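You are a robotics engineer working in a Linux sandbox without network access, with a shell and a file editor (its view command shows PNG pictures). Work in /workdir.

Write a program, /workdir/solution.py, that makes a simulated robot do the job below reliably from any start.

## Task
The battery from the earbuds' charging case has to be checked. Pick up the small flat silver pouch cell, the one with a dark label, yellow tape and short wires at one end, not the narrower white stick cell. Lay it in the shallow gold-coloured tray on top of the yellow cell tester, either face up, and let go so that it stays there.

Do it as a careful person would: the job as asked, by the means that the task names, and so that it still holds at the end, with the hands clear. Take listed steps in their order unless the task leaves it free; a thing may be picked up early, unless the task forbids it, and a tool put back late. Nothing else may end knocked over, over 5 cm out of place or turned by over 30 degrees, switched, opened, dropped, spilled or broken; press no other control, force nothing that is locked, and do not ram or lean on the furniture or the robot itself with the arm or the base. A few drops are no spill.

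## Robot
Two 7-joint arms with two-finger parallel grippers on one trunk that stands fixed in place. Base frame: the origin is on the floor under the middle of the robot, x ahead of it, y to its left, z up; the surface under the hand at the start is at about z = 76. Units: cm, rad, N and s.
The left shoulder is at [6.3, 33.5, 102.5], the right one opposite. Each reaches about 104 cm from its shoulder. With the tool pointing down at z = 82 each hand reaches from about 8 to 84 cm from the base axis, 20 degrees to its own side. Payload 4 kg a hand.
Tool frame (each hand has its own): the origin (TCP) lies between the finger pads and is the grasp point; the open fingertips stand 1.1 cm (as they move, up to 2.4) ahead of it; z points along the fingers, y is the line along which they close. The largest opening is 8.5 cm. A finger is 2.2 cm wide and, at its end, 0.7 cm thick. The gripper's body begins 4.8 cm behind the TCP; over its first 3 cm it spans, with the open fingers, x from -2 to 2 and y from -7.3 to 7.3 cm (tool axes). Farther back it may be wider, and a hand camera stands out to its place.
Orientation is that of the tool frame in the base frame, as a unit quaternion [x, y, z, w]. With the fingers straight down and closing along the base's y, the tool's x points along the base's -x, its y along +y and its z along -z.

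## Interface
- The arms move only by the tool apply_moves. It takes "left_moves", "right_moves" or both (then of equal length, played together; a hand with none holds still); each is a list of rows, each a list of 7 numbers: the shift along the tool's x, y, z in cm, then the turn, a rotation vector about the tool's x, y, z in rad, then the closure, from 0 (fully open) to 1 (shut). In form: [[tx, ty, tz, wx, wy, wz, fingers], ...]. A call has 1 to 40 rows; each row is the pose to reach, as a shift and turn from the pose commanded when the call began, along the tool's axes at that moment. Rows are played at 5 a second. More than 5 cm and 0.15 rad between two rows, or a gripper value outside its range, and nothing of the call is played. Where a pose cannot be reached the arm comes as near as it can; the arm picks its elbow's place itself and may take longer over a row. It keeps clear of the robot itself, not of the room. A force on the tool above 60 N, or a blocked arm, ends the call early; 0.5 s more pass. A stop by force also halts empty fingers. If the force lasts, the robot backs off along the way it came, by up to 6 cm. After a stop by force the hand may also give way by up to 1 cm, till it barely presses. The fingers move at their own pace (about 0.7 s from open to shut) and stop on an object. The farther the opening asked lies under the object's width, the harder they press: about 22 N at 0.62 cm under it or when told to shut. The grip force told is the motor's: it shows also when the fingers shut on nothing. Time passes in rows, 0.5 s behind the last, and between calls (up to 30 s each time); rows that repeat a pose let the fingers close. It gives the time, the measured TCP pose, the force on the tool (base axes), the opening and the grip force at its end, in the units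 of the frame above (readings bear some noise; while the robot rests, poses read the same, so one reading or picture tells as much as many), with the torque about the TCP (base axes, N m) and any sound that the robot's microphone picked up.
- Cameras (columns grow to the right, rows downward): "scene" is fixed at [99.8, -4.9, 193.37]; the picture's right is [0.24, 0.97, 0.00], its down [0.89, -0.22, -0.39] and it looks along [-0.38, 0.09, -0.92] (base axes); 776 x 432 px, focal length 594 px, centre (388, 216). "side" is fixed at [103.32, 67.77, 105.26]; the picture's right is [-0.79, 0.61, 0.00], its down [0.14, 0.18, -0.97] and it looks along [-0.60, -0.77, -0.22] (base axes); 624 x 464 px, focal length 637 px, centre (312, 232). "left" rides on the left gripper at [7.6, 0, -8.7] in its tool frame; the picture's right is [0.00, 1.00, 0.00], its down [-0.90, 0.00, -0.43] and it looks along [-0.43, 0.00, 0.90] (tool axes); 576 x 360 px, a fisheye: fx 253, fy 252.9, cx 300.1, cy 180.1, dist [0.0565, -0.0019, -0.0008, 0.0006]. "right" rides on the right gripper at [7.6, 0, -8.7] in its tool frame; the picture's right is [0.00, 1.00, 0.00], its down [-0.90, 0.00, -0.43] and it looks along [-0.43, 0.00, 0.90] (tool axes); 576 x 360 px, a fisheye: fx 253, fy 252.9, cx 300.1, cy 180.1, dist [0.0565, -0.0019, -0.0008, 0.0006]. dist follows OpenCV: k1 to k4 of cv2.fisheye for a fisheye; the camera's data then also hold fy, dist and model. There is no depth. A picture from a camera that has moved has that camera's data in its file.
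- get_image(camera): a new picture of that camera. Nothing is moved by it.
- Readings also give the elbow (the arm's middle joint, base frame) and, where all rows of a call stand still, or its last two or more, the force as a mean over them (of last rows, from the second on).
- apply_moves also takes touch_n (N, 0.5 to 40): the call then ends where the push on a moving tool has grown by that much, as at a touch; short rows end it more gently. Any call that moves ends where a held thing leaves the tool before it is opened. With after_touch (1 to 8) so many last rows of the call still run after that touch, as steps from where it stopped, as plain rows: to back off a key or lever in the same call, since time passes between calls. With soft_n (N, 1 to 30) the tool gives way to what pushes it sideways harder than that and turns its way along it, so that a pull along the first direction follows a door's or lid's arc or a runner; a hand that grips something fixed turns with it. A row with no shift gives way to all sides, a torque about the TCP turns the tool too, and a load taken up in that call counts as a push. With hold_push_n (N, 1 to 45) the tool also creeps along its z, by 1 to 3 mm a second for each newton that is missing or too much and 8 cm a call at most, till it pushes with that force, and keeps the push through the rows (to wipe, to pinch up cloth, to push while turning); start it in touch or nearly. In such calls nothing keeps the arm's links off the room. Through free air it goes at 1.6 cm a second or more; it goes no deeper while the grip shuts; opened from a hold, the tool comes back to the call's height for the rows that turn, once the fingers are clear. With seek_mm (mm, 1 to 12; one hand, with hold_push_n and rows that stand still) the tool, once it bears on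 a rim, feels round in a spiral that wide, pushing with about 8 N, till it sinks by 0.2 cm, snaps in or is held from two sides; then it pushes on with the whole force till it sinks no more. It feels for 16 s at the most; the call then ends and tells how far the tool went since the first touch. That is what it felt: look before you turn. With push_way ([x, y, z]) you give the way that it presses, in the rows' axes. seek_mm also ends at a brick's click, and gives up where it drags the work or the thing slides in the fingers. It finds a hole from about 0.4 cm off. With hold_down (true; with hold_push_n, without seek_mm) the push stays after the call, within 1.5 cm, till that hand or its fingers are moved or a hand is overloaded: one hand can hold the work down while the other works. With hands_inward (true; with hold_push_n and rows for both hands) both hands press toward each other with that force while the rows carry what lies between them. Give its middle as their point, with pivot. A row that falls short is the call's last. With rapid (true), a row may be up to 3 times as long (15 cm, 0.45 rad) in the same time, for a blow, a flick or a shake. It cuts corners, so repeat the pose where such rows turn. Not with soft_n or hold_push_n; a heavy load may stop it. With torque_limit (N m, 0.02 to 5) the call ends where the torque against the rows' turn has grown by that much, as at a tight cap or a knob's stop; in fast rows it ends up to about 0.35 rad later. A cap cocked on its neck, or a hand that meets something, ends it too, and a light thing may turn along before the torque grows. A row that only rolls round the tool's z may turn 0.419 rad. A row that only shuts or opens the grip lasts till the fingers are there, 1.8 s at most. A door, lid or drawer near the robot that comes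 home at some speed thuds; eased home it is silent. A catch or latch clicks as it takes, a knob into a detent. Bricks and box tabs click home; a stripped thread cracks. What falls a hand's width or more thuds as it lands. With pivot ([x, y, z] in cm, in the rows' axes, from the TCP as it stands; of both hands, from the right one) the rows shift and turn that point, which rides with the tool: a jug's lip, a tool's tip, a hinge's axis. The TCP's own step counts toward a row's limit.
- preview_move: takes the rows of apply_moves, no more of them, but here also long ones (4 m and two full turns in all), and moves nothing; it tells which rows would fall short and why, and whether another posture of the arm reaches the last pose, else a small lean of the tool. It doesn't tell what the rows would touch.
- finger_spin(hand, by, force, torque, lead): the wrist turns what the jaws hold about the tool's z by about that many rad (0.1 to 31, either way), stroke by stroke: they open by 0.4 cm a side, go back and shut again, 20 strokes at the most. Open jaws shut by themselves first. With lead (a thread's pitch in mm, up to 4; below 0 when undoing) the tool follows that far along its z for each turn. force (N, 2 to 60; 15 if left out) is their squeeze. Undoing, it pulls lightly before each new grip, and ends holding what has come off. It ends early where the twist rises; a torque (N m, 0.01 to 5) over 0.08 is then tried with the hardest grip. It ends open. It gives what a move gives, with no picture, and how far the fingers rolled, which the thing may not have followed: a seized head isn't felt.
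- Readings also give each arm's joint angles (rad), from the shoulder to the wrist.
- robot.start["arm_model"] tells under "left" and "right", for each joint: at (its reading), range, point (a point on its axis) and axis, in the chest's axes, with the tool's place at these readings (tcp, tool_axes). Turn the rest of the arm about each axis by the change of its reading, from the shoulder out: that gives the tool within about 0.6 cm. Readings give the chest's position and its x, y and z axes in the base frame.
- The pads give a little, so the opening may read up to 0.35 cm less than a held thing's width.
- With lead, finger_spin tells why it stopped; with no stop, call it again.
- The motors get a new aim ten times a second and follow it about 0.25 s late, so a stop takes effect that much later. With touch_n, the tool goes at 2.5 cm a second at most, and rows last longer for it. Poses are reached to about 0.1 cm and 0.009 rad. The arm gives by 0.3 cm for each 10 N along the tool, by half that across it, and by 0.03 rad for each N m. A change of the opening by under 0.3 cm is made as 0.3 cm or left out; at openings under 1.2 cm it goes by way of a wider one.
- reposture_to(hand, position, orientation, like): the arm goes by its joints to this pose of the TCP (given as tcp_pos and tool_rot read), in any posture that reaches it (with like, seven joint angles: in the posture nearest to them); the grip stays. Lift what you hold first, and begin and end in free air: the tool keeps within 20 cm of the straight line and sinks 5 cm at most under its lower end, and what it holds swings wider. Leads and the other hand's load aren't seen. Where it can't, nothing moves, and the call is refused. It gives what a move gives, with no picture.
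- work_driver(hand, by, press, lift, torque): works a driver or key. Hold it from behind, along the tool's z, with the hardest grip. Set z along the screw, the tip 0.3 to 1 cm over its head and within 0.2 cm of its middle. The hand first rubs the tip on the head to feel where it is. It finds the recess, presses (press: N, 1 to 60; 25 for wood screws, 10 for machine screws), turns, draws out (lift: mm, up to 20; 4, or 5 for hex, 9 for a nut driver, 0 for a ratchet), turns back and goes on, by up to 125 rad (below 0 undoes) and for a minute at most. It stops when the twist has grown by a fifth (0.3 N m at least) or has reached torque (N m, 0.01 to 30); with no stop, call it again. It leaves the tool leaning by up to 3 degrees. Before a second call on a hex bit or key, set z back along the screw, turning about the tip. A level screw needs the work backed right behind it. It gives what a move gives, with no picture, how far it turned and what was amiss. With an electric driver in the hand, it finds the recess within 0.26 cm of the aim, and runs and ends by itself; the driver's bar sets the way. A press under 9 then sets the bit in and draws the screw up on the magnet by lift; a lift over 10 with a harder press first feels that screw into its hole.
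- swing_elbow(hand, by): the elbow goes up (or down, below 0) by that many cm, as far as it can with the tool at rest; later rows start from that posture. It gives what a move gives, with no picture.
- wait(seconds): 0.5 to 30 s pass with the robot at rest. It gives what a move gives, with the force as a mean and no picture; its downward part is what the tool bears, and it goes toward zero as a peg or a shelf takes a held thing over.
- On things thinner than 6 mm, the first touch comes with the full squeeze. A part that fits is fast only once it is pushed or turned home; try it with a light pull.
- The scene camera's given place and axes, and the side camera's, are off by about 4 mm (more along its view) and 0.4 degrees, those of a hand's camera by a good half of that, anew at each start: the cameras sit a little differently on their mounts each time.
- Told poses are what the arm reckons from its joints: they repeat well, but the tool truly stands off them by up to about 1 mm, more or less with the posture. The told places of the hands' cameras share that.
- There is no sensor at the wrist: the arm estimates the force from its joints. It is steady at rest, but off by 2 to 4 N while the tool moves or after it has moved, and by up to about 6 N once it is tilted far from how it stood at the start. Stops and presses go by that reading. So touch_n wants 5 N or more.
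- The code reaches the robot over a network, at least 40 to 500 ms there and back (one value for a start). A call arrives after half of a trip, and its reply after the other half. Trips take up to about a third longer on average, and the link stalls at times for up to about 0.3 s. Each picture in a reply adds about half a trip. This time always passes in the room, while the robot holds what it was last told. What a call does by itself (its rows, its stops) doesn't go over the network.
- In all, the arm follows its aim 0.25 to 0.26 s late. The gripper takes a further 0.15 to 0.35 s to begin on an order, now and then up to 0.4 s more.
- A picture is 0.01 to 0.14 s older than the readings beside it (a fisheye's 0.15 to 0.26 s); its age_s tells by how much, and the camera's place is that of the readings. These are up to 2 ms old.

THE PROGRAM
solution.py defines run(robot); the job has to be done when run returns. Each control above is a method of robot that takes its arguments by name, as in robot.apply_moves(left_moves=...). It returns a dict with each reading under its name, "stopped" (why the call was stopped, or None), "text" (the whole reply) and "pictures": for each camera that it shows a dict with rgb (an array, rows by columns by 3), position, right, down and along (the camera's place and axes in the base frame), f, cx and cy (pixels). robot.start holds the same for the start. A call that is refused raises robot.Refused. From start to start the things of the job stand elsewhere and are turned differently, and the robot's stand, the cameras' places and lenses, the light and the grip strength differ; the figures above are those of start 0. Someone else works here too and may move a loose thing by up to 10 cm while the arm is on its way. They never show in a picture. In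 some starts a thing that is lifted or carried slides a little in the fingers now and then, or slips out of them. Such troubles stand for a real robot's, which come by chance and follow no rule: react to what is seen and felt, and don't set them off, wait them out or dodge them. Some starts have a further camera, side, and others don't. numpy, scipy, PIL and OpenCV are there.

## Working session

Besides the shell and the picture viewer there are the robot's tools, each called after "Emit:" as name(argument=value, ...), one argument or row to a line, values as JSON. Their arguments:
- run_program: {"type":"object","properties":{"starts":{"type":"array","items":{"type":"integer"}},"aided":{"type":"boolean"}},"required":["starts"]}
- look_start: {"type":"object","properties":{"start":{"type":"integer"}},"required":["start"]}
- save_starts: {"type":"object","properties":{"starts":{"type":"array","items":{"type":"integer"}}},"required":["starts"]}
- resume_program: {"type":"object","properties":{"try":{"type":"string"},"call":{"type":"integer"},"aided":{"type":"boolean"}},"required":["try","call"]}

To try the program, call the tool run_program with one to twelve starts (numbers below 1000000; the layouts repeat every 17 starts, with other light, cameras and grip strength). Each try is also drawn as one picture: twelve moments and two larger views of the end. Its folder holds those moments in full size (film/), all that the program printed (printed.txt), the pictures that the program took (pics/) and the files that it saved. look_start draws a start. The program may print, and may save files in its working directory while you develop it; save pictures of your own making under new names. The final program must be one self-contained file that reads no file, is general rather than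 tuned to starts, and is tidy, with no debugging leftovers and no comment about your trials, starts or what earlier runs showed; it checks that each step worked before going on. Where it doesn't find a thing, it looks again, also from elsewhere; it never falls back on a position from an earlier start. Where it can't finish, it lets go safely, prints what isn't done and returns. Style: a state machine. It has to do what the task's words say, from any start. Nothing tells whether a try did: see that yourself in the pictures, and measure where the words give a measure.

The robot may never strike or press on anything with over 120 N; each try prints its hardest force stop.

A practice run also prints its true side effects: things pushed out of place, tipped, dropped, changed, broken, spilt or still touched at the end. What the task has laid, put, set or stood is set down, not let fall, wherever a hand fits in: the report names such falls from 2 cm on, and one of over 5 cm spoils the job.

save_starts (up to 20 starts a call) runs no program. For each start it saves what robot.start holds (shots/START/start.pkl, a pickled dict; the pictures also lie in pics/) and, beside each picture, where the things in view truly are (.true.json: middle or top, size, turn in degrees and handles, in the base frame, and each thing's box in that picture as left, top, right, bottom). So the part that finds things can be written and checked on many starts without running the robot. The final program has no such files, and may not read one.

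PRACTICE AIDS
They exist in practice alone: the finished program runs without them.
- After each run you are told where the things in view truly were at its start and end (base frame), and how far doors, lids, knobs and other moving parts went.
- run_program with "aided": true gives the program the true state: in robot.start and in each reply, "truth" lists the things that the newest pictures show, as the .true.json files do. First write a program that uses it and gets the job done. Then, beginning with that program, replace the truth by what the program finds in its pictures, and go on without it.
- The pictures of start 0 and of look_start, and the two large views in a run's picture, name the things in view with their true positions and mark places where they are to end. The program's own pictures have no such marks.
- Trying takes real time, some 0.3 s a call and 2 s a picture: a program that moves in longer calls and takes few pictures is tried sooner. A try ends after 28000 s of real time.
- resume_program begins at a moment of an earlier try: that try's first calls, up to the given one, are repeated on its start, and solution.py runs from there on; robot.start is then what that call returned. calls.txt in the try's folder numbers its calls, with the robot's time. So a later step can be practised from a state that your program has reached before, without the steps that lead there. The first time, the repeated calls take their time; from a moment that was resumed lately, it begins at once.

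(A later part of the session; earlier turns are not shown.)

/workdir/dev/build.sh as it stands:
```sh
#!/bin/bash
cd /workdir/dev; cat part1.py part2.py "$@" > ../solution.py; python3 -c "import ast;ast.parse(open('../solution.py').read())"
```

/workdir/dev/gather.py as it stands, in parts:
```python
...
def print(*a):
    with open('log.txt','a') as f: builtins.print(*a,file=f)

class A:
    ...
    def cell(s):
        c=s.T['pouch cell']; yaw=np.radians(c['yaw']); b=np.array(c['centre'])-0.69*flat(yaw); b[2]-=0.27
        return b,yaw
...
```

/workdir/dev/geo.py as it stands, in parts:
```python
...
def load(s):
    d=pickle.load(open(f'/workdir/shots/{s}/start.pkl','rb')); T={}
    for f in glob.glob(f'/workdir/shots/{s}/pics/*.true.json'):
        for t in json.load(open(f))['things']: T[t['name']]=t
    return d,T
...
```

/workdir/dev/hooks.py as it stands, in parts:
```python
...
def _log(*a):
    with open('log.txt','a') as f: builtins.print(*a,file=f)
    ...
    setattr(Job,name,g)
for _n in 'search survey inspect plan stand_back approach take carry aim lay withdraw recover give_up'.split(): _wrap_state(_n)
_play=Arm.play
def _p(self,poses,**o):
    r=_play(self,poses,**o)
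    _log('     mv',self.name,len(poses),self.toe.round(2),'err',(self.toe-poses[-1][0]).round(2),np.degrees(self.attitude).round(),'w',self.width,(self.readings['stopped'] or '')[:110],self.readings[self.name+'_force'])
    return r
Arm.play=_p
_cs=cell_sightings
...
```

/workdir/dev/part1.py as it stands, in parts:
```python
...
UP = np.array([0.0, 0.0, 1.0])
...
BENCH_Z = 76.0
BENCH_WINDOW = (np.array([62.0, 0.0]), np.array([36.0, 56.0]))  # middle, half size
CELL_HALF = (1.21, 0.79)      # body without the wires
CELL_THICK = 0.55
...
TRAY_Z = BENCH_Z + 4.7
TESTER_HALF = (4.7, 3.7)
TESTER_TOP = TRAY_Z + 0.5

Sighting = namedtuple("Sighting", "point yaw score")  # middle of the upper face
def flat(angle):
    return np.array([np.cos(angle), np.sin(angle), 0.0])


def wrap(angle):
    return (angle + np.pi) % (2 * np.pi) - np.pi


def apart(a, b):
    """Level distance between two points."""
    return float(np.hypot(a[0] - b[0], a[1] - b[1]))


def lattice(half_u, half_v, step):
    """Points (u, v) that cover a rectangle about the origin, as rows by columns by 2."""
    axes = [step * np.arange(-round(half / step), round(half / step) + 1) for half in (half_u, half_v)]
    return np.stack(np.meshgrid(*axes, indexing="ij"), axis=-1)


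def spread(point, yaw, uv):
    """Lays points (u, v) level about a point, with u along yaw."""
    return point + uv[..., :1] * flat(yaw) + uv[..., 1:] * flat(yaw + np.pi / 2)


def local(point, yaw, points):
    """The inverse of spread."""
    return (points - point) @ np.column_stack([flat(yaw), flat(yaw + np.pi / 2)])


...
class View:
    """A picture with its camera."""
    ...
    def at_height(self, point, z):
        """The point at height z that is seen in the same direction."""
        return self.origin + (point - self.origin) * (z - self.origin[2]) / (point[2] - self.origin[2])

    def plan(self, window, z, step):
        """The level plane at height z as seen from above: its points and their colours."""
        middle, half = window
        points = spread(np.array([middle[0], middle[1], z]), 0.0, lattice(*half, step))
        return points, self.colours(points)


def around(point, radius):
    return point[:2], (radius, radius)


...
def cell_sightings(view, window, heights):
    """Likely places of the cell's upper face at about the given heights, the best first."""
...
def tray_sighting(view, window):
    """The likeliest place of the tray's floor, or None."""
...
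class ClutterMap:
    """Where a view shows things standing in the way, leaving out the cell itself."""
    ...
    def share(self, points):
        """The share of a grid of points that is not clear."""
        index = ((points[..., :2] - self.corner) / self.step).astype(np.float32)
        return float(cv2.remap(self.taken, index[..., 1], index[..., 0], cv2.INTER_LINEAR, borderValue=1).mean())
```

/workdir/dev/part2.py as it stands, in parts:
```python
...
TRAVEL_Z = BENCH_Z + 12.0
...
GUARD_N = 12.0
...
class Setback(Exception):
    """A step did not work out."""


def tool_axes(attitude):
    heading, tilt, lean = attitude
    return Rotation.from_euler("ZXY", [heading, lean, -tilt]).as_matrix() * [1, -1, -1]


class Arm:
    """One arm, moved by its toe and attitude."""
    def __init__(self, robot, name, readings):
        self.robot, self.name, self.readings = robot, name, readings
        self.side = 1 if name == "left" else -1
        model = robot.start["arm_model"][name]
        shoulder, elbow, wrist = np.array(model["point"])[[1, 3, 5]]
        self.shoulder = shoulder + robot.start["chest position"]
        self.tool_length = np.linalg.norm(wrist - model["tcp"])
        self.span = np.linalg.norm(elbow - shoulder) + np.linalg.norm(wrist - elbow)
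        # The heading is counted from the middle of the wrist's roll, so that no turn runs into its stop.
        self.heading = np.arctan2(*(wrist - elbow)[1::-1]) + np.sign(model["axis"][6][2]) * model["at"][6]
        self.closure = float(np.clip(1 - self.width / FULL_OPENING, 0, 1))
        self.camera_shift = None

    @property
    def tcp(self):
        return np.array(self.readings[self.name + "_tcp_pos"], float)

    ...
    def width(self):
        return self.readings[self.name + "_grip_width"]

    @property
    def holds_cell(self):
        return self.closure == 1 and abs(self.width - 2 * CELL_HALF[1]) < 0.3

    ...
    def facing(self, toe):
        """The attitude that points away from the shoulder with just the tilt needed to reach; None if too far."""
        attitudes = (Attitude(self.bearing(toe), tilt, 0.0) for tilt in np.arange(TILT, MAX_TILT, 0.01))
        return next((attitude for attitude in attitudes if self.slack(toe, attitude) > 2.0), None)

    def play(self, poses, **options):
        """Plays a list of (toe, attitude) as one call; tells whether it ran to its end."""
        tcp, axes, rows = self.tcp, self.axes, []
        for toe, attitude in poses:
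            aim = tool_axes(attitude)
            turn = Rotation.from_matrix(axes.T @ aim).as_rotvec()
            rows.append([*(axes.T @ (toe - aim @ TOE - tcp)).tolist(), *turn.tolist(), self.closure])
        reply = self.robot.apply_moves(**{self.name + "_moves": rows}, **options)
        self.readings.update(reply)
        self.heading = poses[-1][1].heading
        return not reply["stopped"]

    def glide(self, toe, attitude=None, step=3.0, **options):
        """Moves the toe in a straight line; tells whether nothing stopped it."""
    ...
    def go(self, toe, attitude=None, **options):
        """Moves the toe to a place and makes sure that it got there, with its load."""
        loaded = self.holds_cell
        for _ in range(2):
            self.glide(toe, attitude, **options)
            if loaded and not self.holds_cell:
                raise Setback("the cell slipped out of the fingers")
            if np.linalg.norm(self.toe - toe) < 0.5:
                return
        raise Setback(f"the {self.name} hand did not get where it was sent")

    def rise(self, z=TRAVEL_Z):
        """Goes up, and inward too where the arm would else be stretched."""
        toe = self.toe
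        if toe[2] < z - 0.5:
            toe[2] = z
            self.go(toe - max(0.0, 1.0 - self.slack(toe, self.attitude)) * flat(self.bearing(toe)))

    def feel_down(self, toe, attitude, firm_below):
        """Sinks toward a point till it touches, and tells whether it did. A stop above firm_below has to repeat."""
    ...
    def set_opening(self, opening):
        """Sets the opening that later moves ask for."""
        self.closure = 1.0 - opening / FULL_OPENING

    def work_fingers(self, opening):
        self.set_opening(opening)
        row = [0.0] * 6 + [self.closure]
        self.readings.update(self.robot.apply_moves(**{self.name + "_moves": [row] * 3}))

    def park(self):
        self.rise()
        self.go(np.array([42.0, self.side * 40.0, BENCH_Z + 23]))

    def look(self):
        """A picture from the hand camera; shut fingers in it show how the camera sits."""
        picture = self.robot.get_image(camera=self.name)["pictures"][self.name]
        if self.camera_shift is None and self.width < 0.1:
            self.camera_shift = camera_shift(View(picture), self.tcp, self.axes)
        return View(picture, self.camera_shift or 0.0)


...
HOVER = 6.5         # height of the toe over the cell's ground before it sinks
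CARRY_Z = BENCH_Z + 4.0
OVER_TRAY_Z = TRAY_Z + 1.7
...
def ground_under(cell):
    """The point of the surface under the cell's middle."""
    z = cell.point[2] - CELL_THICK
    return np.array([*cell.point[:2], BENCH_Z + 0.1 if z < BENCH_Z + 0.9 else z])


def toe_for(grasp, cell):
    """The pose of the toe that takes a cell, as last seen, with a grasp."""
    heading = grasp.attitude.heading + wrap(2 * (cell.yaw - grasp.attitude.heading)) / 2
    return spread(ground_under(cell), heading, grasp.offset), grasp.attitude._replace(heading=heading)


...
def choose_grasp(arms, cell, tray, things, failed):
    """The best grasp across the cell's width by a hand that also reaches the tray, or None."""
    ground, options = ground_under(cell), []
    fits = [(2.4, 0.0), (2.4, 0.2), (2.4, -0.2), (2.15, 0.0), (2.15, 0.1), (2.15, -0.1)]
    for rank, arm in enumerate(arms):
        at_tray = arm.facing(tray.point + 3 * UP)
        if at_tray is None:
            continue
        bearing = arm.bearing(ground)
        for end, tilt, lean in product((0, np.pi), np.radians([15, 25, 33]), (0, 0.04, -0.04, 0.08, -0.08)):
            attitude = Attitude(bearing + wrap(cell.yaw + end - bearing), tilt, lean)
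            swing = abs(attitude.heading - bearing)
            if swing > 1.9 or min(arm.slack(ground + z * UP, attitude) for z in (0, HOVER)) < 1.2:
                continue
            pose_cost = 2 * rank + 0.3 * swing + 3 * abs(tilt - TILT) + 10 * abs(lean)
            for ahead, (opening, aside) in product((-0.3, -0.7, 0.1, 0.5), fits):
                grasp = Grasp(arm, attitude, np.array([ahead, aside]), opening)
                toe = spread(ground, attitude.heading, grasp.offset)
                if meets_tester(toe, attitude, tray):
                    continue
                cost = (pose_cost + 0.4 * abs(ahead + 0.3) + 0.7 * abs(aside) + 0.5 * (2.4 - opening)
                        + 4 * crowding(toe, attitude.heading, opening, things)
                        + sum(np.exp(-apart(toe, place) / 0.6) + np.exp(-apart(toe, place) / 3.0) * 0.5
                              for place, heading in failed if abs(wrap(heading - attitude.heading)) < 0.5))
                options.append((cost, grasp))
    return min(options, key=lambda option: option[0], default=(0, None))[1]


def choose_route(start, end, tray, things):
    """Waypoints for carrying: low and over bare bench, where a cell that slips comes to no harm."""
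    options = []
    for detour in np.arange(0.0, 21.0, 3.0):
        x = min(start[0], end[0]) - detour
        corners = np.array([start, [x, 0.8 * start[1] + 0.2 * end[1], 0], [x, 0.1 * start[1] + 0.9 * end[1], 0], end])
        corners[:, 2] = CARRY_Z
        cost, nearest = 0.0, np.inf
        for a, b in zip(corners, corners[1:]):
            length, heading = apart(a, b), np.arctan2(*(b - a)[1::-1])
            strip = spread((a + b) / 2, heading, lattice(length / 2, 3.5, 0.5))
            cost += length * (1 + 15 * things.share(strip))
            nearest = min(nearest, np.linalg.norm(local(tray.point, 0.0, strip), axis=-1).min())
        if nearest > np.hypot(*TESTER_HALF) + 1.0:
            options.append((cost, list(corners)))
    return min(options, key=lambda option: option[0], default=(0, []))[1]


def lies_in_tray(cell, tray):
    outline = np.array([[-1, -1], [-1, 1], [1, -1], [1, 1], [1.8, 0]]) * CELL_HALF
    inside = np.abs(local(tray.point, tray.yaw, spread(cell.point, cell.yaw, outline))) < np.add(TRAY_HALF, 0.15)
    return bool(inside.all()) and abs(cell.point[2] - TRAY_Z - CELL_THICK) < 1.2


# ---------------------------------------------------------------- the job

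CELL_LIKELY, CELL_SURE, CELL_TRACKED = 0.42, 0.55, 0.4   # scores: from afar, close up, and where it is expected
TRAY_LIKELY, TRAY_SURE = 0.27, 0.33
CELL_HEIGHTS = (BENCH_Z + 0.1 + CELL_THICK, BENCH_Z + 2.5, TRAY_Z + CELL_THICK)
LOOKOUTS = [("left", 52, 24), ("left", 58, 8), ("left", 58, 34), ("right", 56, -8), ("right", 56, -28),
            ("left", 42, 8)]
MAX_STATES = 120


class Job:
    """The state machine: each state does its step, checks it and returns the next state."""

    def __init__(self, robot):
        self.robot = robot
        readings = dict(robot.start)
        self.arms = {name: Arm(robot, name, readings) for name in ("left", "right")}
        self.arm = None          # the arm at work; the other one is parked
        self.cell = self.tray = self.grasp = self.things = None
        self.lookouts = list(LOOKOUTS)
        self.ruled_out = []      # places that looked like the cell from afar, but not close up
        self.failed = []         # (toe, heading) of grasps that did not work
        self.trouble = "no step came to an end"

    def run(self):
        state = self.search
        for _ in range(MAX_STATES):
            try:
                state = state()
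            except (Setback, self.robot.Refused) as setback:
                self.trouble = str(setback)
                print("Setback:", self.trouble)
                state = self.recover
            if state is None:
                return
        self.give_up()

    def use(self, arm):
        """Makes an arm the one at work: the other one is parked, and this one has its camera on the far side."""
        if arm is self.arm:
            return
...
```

```bash
cd /workdir/dev; cp part2.py part2_v1.py; python3 - <<'E'
s=open('part1.py').read()
s=s.replace("TESTER_TOP = TRAY_Z + 0.5\n","")
open('part1.py','w').write(s)

s=open('part2.py').read()
def rep(a,b):
    global s
    assert s.count(a)==1,(s.count(a),a)
    s=s.replace(a,b)

rep('''    """A step did not work out."""

''','''    """A step did not work out."""


class Slip(Setback):
    """The cell has left the fingers."""

''')
rep('''        loaded = self.holds_cell
        for _ in range(2):
            self.glide(toe, attitude, **options)
            if loaded and not self.holds_cell:
                raise Setback("the cell slipped out of the fingers")
            if np.linalg.norm(self.toe - toe) < 0.5:
''','''        for _ in range(2):
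            self.glide(toe, attitude, **options)
            if np.linalg.norm(self.toe - toe) < 0.5:
''')
rep('''"""Moves the toe to a place and makes sure that it got there, with its load."""''','''"""Moves the toe to a place and makes sure that it got there."""''')
rep('''        reply = self.robot.apply_moves(**{self.name + "_moves": rows}, **options)
        self.readings.update(reply)
        self.heading = poses[-1][1].heading
        return not reply["stopped"]
''','''        self.readings.update(self.robot.apply_moves(**{self.name + "_moves": rows}, **options))
        self.heading = self.attitude.heading
        if self.loaded and not self.grips_cell:
            self.loaded = False
            raise Slip("the cell slipped out of the fingers")
        return not self.readings["stopped"]
''')
rep('''        self.camera_shift = None

    @property
    def tcp''','''        self.camera_shift = None
        self.loaded = False

    @property
    def tcp''')
rep('''    def holds_cell(self):''','''    def grips_cell(self):''')
rep('''[row] * 3}))
''','''[row] * 3}))
        self.loaded = self.grips_cell
''')
rep('''    def play(self, poses''','''    def reaches(self, point):
        return self.facing(point + 3 * UP) is not None

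    def play(self, poses''')
rep('''    """The best grasp across the cell's width by a hand that also reaches the tray, or None."""''',
    '''    """The best grasp across the cell's width, if possible by a hand that also reaches the tray; or None."""''')
rep('''        at_tray = arm.facing(tray.point + 3 * UP)
        if at_tray is None:
            continue
        bearing = arm.bearing(ground)
''','''        arm_cost = 2 * rank + (0 if arm.reaches(tray.point) else 20)
        bearing = arm.bearing(ground)
''')
rep("pose_cost = 2 * rank + 0.3","pose_cost = arm_cost + 0.3")
rep('''def lies_in_tray(''','''def bare_spot(things, near):
    """A clear place on the bench that both hands reach."""
    spots = spread(np.array([56.0, 0.0, BENCH_Z]), 0.0, lattice(9, 15, 3.0)).reshape(-1, 3)
    return min(spots, key=lambda spot: 300 * things.share(spread(spot, 0.0, lattice(5, 5, 0.5))) + apart(spot, near))


def lies_in_tray(''')
s=s[:s.index('# ---------------------------------------------------------------- the job')]
s+='''# ---------------------------------------------------------------- the job

CELL_TRACE, CELL_LIKELY, CELL_SURE = 0.2, 0.42, 0.55   # least scores: where it is expected, from afar, close up
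TRAY_LIKELY, TRAY_SURE = 0.27, 0.33
CELL_HEIGHTS = (BENCH_Z + 0.1 + CELL_THICK, BENCH_Z + 2.5, TRAY_Z + CELL_THICK)
LOOKOUTS = [("left", 52, 24), ("left", 58, 8), ("left", 58, 34), ("left", 42, 8),
            ("right", 56, -8), ("right", 56, -28)]
RELEASE_OPENING = 2.6
MAX_FAILED_GRASPS = 9
MAX_STATES = 120


class Job:
    """The state machine: each state does its step, checks it and returns the next state."""

    def __init__(self, robot):
        self.robot = robot
        readings = dict(robot.start)
        self.arms = {name: Arm(robot, name, readings) for name in ("left", "right")}
        self.arm = None          # the arm at work; the other one is parked
        self.cell = self.tray = self.grasp = self.close_view = None
        self.lookouts = list(LOOKOUTS)
        self.doubted = []        # places where a close look showed no cell
        self.failed = []         # (toe, heading) of grasps that did not work
        self.trouble = "too many steps had to be repeated"

    def run(self):
        state = self.search
        for _ in range(MAX_STATES):
            try:
                state = state()
            except (Setback, self.robot.Refused) as setback:
                print("Setback:", setback)
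                state = self.find_dropped if isinstance(setback, Slip) else self.recover
            if state is None:
                return
        self.give_up()

    def use(self, arm):
        """Makes an arm the one at work: the other one is parked, and this one has its camera on the far side."""
        if arm is self.arm:
            return
        for other in self.arms.values():
            if other is not arm:
                other.park()
        self.arm = arm
        ready = np.array([50.0, arm.side * 27.0, BENCH_Z + 20])
        arm.rise()
        arm.set_opening(0.0)
        arm.go(ready)
        arm.go(ready, arm.facing(ready))
        arm.look()

    def arms_in_turn(self):
        return sorted(self.arms.values(), key=lambda arm: arm is not self.arm)

    def fixed_view(self, camera):
        return View(self.robot.get_image(camera=camera)["pictures"][camera])

    def views(self):
        """New pictures, one camera after the other, the most telling first."""
        yield self.fixed_view("scene")
        yield self.arm.look()
        if "side" in self.robot.start["pictures"]:
            yield self.fixed_view("side")

    def doubts(self, point):
        return sum(apart(point, place) < 2.0 for place in self.doubted)

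    def track(self, radius=1.0):
        """Measures the cell anew with the hand camera; tells whether it is still in its place."""
        last = self.cell
        for seen in cell_sightings(self.arm.look(), around(last.point, 3.5), [last.point[2]]):
            if seen.score > CELL_TRACE and apart(seen.point, last.point) < radius \\
                    and abs(wrap(seen.yaw - last.yaw)) < 0.2:
                if seen.score > CELL_LIKELY:
                    self.cell = seen._replace(point=level_with(seen.point, last.point[2]))
                return True
        return False

    def find_tray(self, view, window, least):
        sighting = tray_sighting(view, window)
        if sighting is None or sighting.score < least:
            return False
        self.tray = sighting
        return True

    def fail_grasp(self, reason):
        toe, attitude = toe_for(self.grasp, self.cell)
        self.failed.append((toe, attitude.heading))
        return Setback(reason)

    def release(self):
        """Lets go of the cell, which stands on something, and lifts the fingers off it."""
        arm = self.arm
        self.cell = self.cell._replace(point=arm.toe + CELL_THICK * UP)
        arm.work_fingers(RELEASE_OPENING)
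        arm.go(arm.toe + 3 * UP, step=1.0)

    def set_down(self):
        """Sets the cell down on bare bench."""
        arm = self.arm
        spot = bare_spot(bench_clutter(self.fixed_view("scene")), arm.toe)
        arm.rise(OVER_TRAY_Z)
        arm.go(level_with(spot, OVER_TRAY_Z), arm.facing(spot))
        arm.go(spot + 1.7 * UP, step=0.5, touch_n=GUARD_N)
        arm.feel_down(spot - 0.7 * UP, None, BENCH_Z + 0.4)
        self.release()

    # States.

    def search(self):
        """Takes a hand camera to the next lookout."""
        if not self.lookouts:
            self.trouble = "the tray was not found" if self.tray is None else "the cell was not found within reach"
            return self.give_up
        name, x, y = self.lookouts.pop(0)
        self.use(self.arms[name])
        lookout = np.array([x, y, BENCH_Z + 18])
        self.arm.rise()
        self.arm.go(lookout, self.arm.facing(lookout))
        return self.survey

    def survey(self):
        """Finds the tray and the cell roughly."""
        cells, tray_seen = [], False
        for view in self.views():
            tray_seen = tray_seen or self.find_tray(view, BENCH_WINDOW, TRAY_LIKELY)
            sightings = cell_sightings(view, BENCH_WINDOW, CELL_HEIGHTS[:1])
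            if self.tray is not None:
                sightings += cell_sightings(view, around(self.tray.point, 6), CELL_HEIGHTS[-1:])
            cells += [s for s in sightings if s.score > CELL_LIKELY and self.doubts(s.point) < 2
                      and any(arm.reaches(s.point) for arm in self.arms.values())]
            if tray_seen and any(s.score > 0.65 for s in cells):
                break
        if not cells or self.tray is None:
            return self.search
        self.cell = max(cells, key=lambda s: s.score - 0.2 * self.doubts(s.point))
        return self.inspect

    def inspect(self):
        """Looks at the cell from above and makes sure of it."""
        place = self.cell.point
        self.use(next((arm for arm in self.arms_in_turn() if arm.reaches(place)), self.arm))
        arm = self.arm
        back = 5.0 + 3.0 * min(self.doubts(place), 1)
        lookout = level_with(place, max(TRAVEL_Z, place[2] + 9)) - back * flat(arm.bearing(place))
        attitude = arm.facing(lookout)
        if attitude is not None:
            arm.rise()
            arm.set_opening(0.0)
            arm.go(lookout, attitude)
            self.close_view = arm.look()
            sightings = cell_sightings(self.close_view, around(place, 14), CELL_HEIGHTS)
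            if sightings and sightings[0].score > CELL_SURE:
                self.cell = sightings[0]
                return self.inspect if apart(self.cell.point, place) > 2.5 else self.plan
        self.doubted.append(place)
        return self.stand_back

    def stand_back(self):
        """Clears the view for a new survey."""
        arm = self.arm
        arm.rise()
        back = level_with(arm.toe, BENCH_Z + 18) - 14 * flat(arm.bearing(arm.toe))
        back[0] = max(back[0], 42.0)
        arm.go(back, arm.facing(back))
        return self.survey

    def plan(self):
        """Judges from the close view whether the cell lies in the tray; else chooses the grasp."""
        view = self.close_view
        if apart(self.cell.point, self.tray.point) < 12:
            self.find_tray(view, around(self.tray.point, 14), TRAY_SURE)
        if lies_in_tray(self.cell, self.tray):
            return self.withdraw
        if not any(arm.reaches(self.tray.point) for arm in self.arms.values()):
            self.trouble = "the tray is out of reach"
            return self.give_up
        ground = ground_under(self.cell)
        self.cell = self.cell._replace(point=view.at_height(self.cell.point, ground[2] + CELL_THICK))
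        near = ClutterMap(view, around(ground, 12), ground[2] + 0.2, 0.1, self.cell)
        self.grasp = choose_grasp(self.arms_in_turn(), self.cell, self.tray, near, self.failed)
        if self.grasp is None or len(self.failed) >= MAX_FAILED_GRASPS:
            self.trouble = "the cell lies where neither hand can take it"
            return self.give_up
        return self.approach

    def approach(self):
        """Brings the open fingers down on both sides of the cell, measuring it again on the way."""
        self.use(self.grasp.arm)
        arm = self.arm
        arm.set_opening(self.grasp.opening)
        if apart(arm.toe, self.cell.point) > 10:
            toe, attitude = toe_for(self.grasp, self.cell)
            arm.go(level_with(toe, max(TRAVEL_Z, toe[2] + HOVER)) - 3 * flat(arm.bearing(toe)), attitude)
        for height, options in ((HOVER, {}), (1.0, dict(step=0.5, touch_n=GUARD_N))):
            toe, attitude = toe_for(self.grasp, self.cell)
            try:
                arm.go(toe + height * UP, attitude, **options)
            except Setback:
                raise self.fail_grasp("something is in the hand's way") from None
            if not self.track():
                raise Setback("the cell is no longer where it was")
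        return self.take

    def take(self):
        """Feels for the ground, shuts the fingers and lifts."""
        arm = self.arm
        toe, attitude = toe_for(self.grasp, self.cell)
        on_bench = toe[2] < BENCH_Z + 0.5
        highest = toe[2] + (0.22 if on_bench else 0.7) + 1.9 * abs(attitude.lean)
        if not arm.feel_down(toe - (0.7 if on_bench else 1.5) * UP, attitude, highest):
            raise self.fail_grasp("the fingers felt no ground beside the cell")
        tries_here = sum(apart(toe, place) < 2.0 for place, _ in self.failed)
        if arm.toe[2] > highest and tries_here < 2:
            raise self.fail_grasp("a finger came down on something")
        arm.work_fingers(0.0)
        if not arm.loaded:
            arm.work_fingers(self.grasp.opening)
            raise self.fail_grasp("the fingers did not close on the cell")
        try:
            arm.go(level_with(arm.toe, max(CARRY_Z, arm.toe[2] + 1.7)), step=1.0)
        except Slip:
            raise self.fail_grasp("the cell did not come up") from None
        self.doubted, self.lookouts = [], list(LOOKOUTS)
        return self.carry

    def carry(self):
        """Takes the cell to just before the tester."""
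        arm, view = self.arm, self.fixed_view("scene")
        self.find_tray(view, around(self.tray.point, 16), TRAY_SURE)
        if arm.reaches(self.tray.point) and arm.toe[2] < CARRY_Z + 0.5:
            attitude = arm.facing(self.tray.point + 3 * UP)
            gate = self.tray.point - 12.5 * flat(attitude.heading)
            for waypoint in choose_route(arm.toe, gate, self.tray, bench_clutter(view)):
                arm.go(waypoint, attitude)
        return self.aim

    def aim(self):
        """Measures the tray with the hand camera, from a place where the fingers don't hide it."""
        arm, expected = self.arm, self.tray.point
        if not arm.reaches(expected):
            return self.hand_over
        attitude = arm.facing(expected + 3 * UP)
        for back, z in ((8.5, OVER_TRAY_Z), (9.0, OVER_TRAY_Z + 3), (11.0, OVER_TRAY_Z + 8)):
            arm.rise(z)
            arm.go(level_with(expected, z) - back * flat(attitude.heading), attitude)
            if self.find_tray(arm.look(), around(expected, 16), TRAY_SURE):
                return self.lay if apart(self.tray.point, expected) < 3 and arm.reaches(self.tray.point) else self.aim
        if any(self.find_tray(view, BENCH_WINDOW, TRAY_LIKELY) for view in self.views()):
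            return self.aim
        self.trouble = "the tray was not found again"
        return self.give_up

    def hand_over(self):
        """Sets the cell down for the other hand, as this one doesn't reach the tray."""
        self.set_down()
        return self.inspect

    def lay(self):
        """Sets the cell down in the middle of the tray and lets go."""
        arm = self.arm
        attitude = arm.facing(self.tray.point + 3 * UP)
        wires = 1.0 if abs(wrap(self.cell.yaw - self.grasp.attitude.heading)) < np.pi / 2 else -1.0
        toe = self.tray.point + (self.grasp.offset[0] - 0.4 * wires) * flat(attitude.heading)
        arm.go(level_with(toe, OVER_TRAY_Z), attitude, step=2.0)
        if not arm.feel_down(toe - 0.7 * UP, attitude, TRAY_Z + 0.3) or arm.toe[2] > TRAY_Z + 1.2:
            raise Setback("the tray's floor was not felt where it should be")
        self.release()
        return self.inspect

    def withdraw(self):
        """Takes the hand well clear, and checks on the way that the cell has stayed."""
        arm = self.arm
        clear = arm.toe - 6 * flat(arm.bearing(arm.toe)) + 3 * UP
        arm.go(clear, arm.facing(clear))
        if not self.track(radius=1.5):
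            return self.inspect
        clear = clear - 10 * flat(arm.bearing(clear)) + 4 * UP
        arm.go(clear, arm.facing(clear))
        print("Done: the pouch cell lies in the tester's tray.")
        return None

    def find_dropped(self):
        """After a slip, the cell is first looked for under the hand."""
        toe = self.arm.toe
        over_tester = (np.abs(local(self.tray.point, self.tray.yaw, toe)) < TESTER_HALF).all()
        self.cell = self.cell._replace(point=level_with(toe, CELL_HEIGHTS[-1 if over_tester else 0]))
        return self.inspect

    def recover(self):
        """After any other setback: gets the hand free, and goes on from what it holds."""
        arm = self.arm
        if arm is None or self.cell is None or self.tray is None:
            return self.search
        arm.glide(arm.toe + 1.5 * UP, step=1.5)
        return self.aim if arm.loaded else self.inspect

    def give_up(self):
        """Sets down what the hand holds, takes it clear and tells what is not done."""
        arm = self.arm
        try:
            if arm is not None and arm.loaded:
                self.set_down()
            if arm is not None:
                arm.rise()
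        except (Setback, self.robot.Refused) as setback:
            print("Setback:", setback)
        print(f"Not done: the pouch cell was not seen lying in the tray, because {self.trouble}.")
        return None


def run(robot):
    Job(robot).run()
'''
rep("options.append((cost, list(corners)))","options.append((cost, list(corners[1:])))")
rep('''def choose_route(''','''def bench_clutter(view):
    return ClutterMap(view, BENCH_WINDOW, BENCH_Z + 0.5, 0.25)


def choose_route(''')
rep('''    return np.array([*cell.point[:2], BENCH_Z + 0.1 if z < BENCH_Z + 0.9 else z])''','''    return level_with(cell.point, BENCH_Z + 0.1 if z < BENCH_Z + 0.9 else z)''')
open('part2.py','w').write(s)

s=open('part1.py').read()
rep('''def lattice(''','''def level_with(point, z):
    """The point straight over or under a point, at height z."""
    return np.array([point[0], point[1], z])


def lattice(''')
rep("np.array([middle[0], middle[1], z]), 0.0","level_with(middle, z), 0.0")
open('part1.py','w').write(s)
s=open('hooks.py').read()
rep("lay withdraw recover give_up'","lay withdraw recover give_up hand_over find_dropped'")
rep('''    r=_play(self,poses,**o)
    _log(''','''    try: return _play(self,poses,**o)
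    finally: _log(''')
rep('''_force'])
    return r
''','''_force'])
''')
open('hooks.py','w').write(s)
E
./build.sh hooks.py; python3 -m pyflakes ../solution.py 2>&1 | head
```

```text
python3.13: No module named pyflakes
```

```bash
cd /workdir/dev; python3 - <<'E'
s=open('part2.py').read()
def rep(a,b):
    global s
    assert s.count(a)==1,(s.count(a),a)
    s=s.replace(a,b)
rep("if self.loaded and not self.grips_cell:","if self.loaded and self.width < 0.3:")
rep('''    @property
    def grips_cell(self):
        return self.closure == 1 and abs(self.width - 2 * CELL_HALF[1]) < 0.3

''','')
rep("self.loaded = self.grips_cell","self.loaded = opening == 0 and abs(self.width - 2 * CELL_HALF[1]) < 0.3")
rep('''    def work_fingers(self, opening):
''','''    def work_fingers(self, opening):
        """Opens or shuts the fingers in place; the hand is loaded if they shut on the cell's width."""
''')
open('part2.py','w').write(s)
E
./build.sh hooks.py
```

```text
(no output)
```

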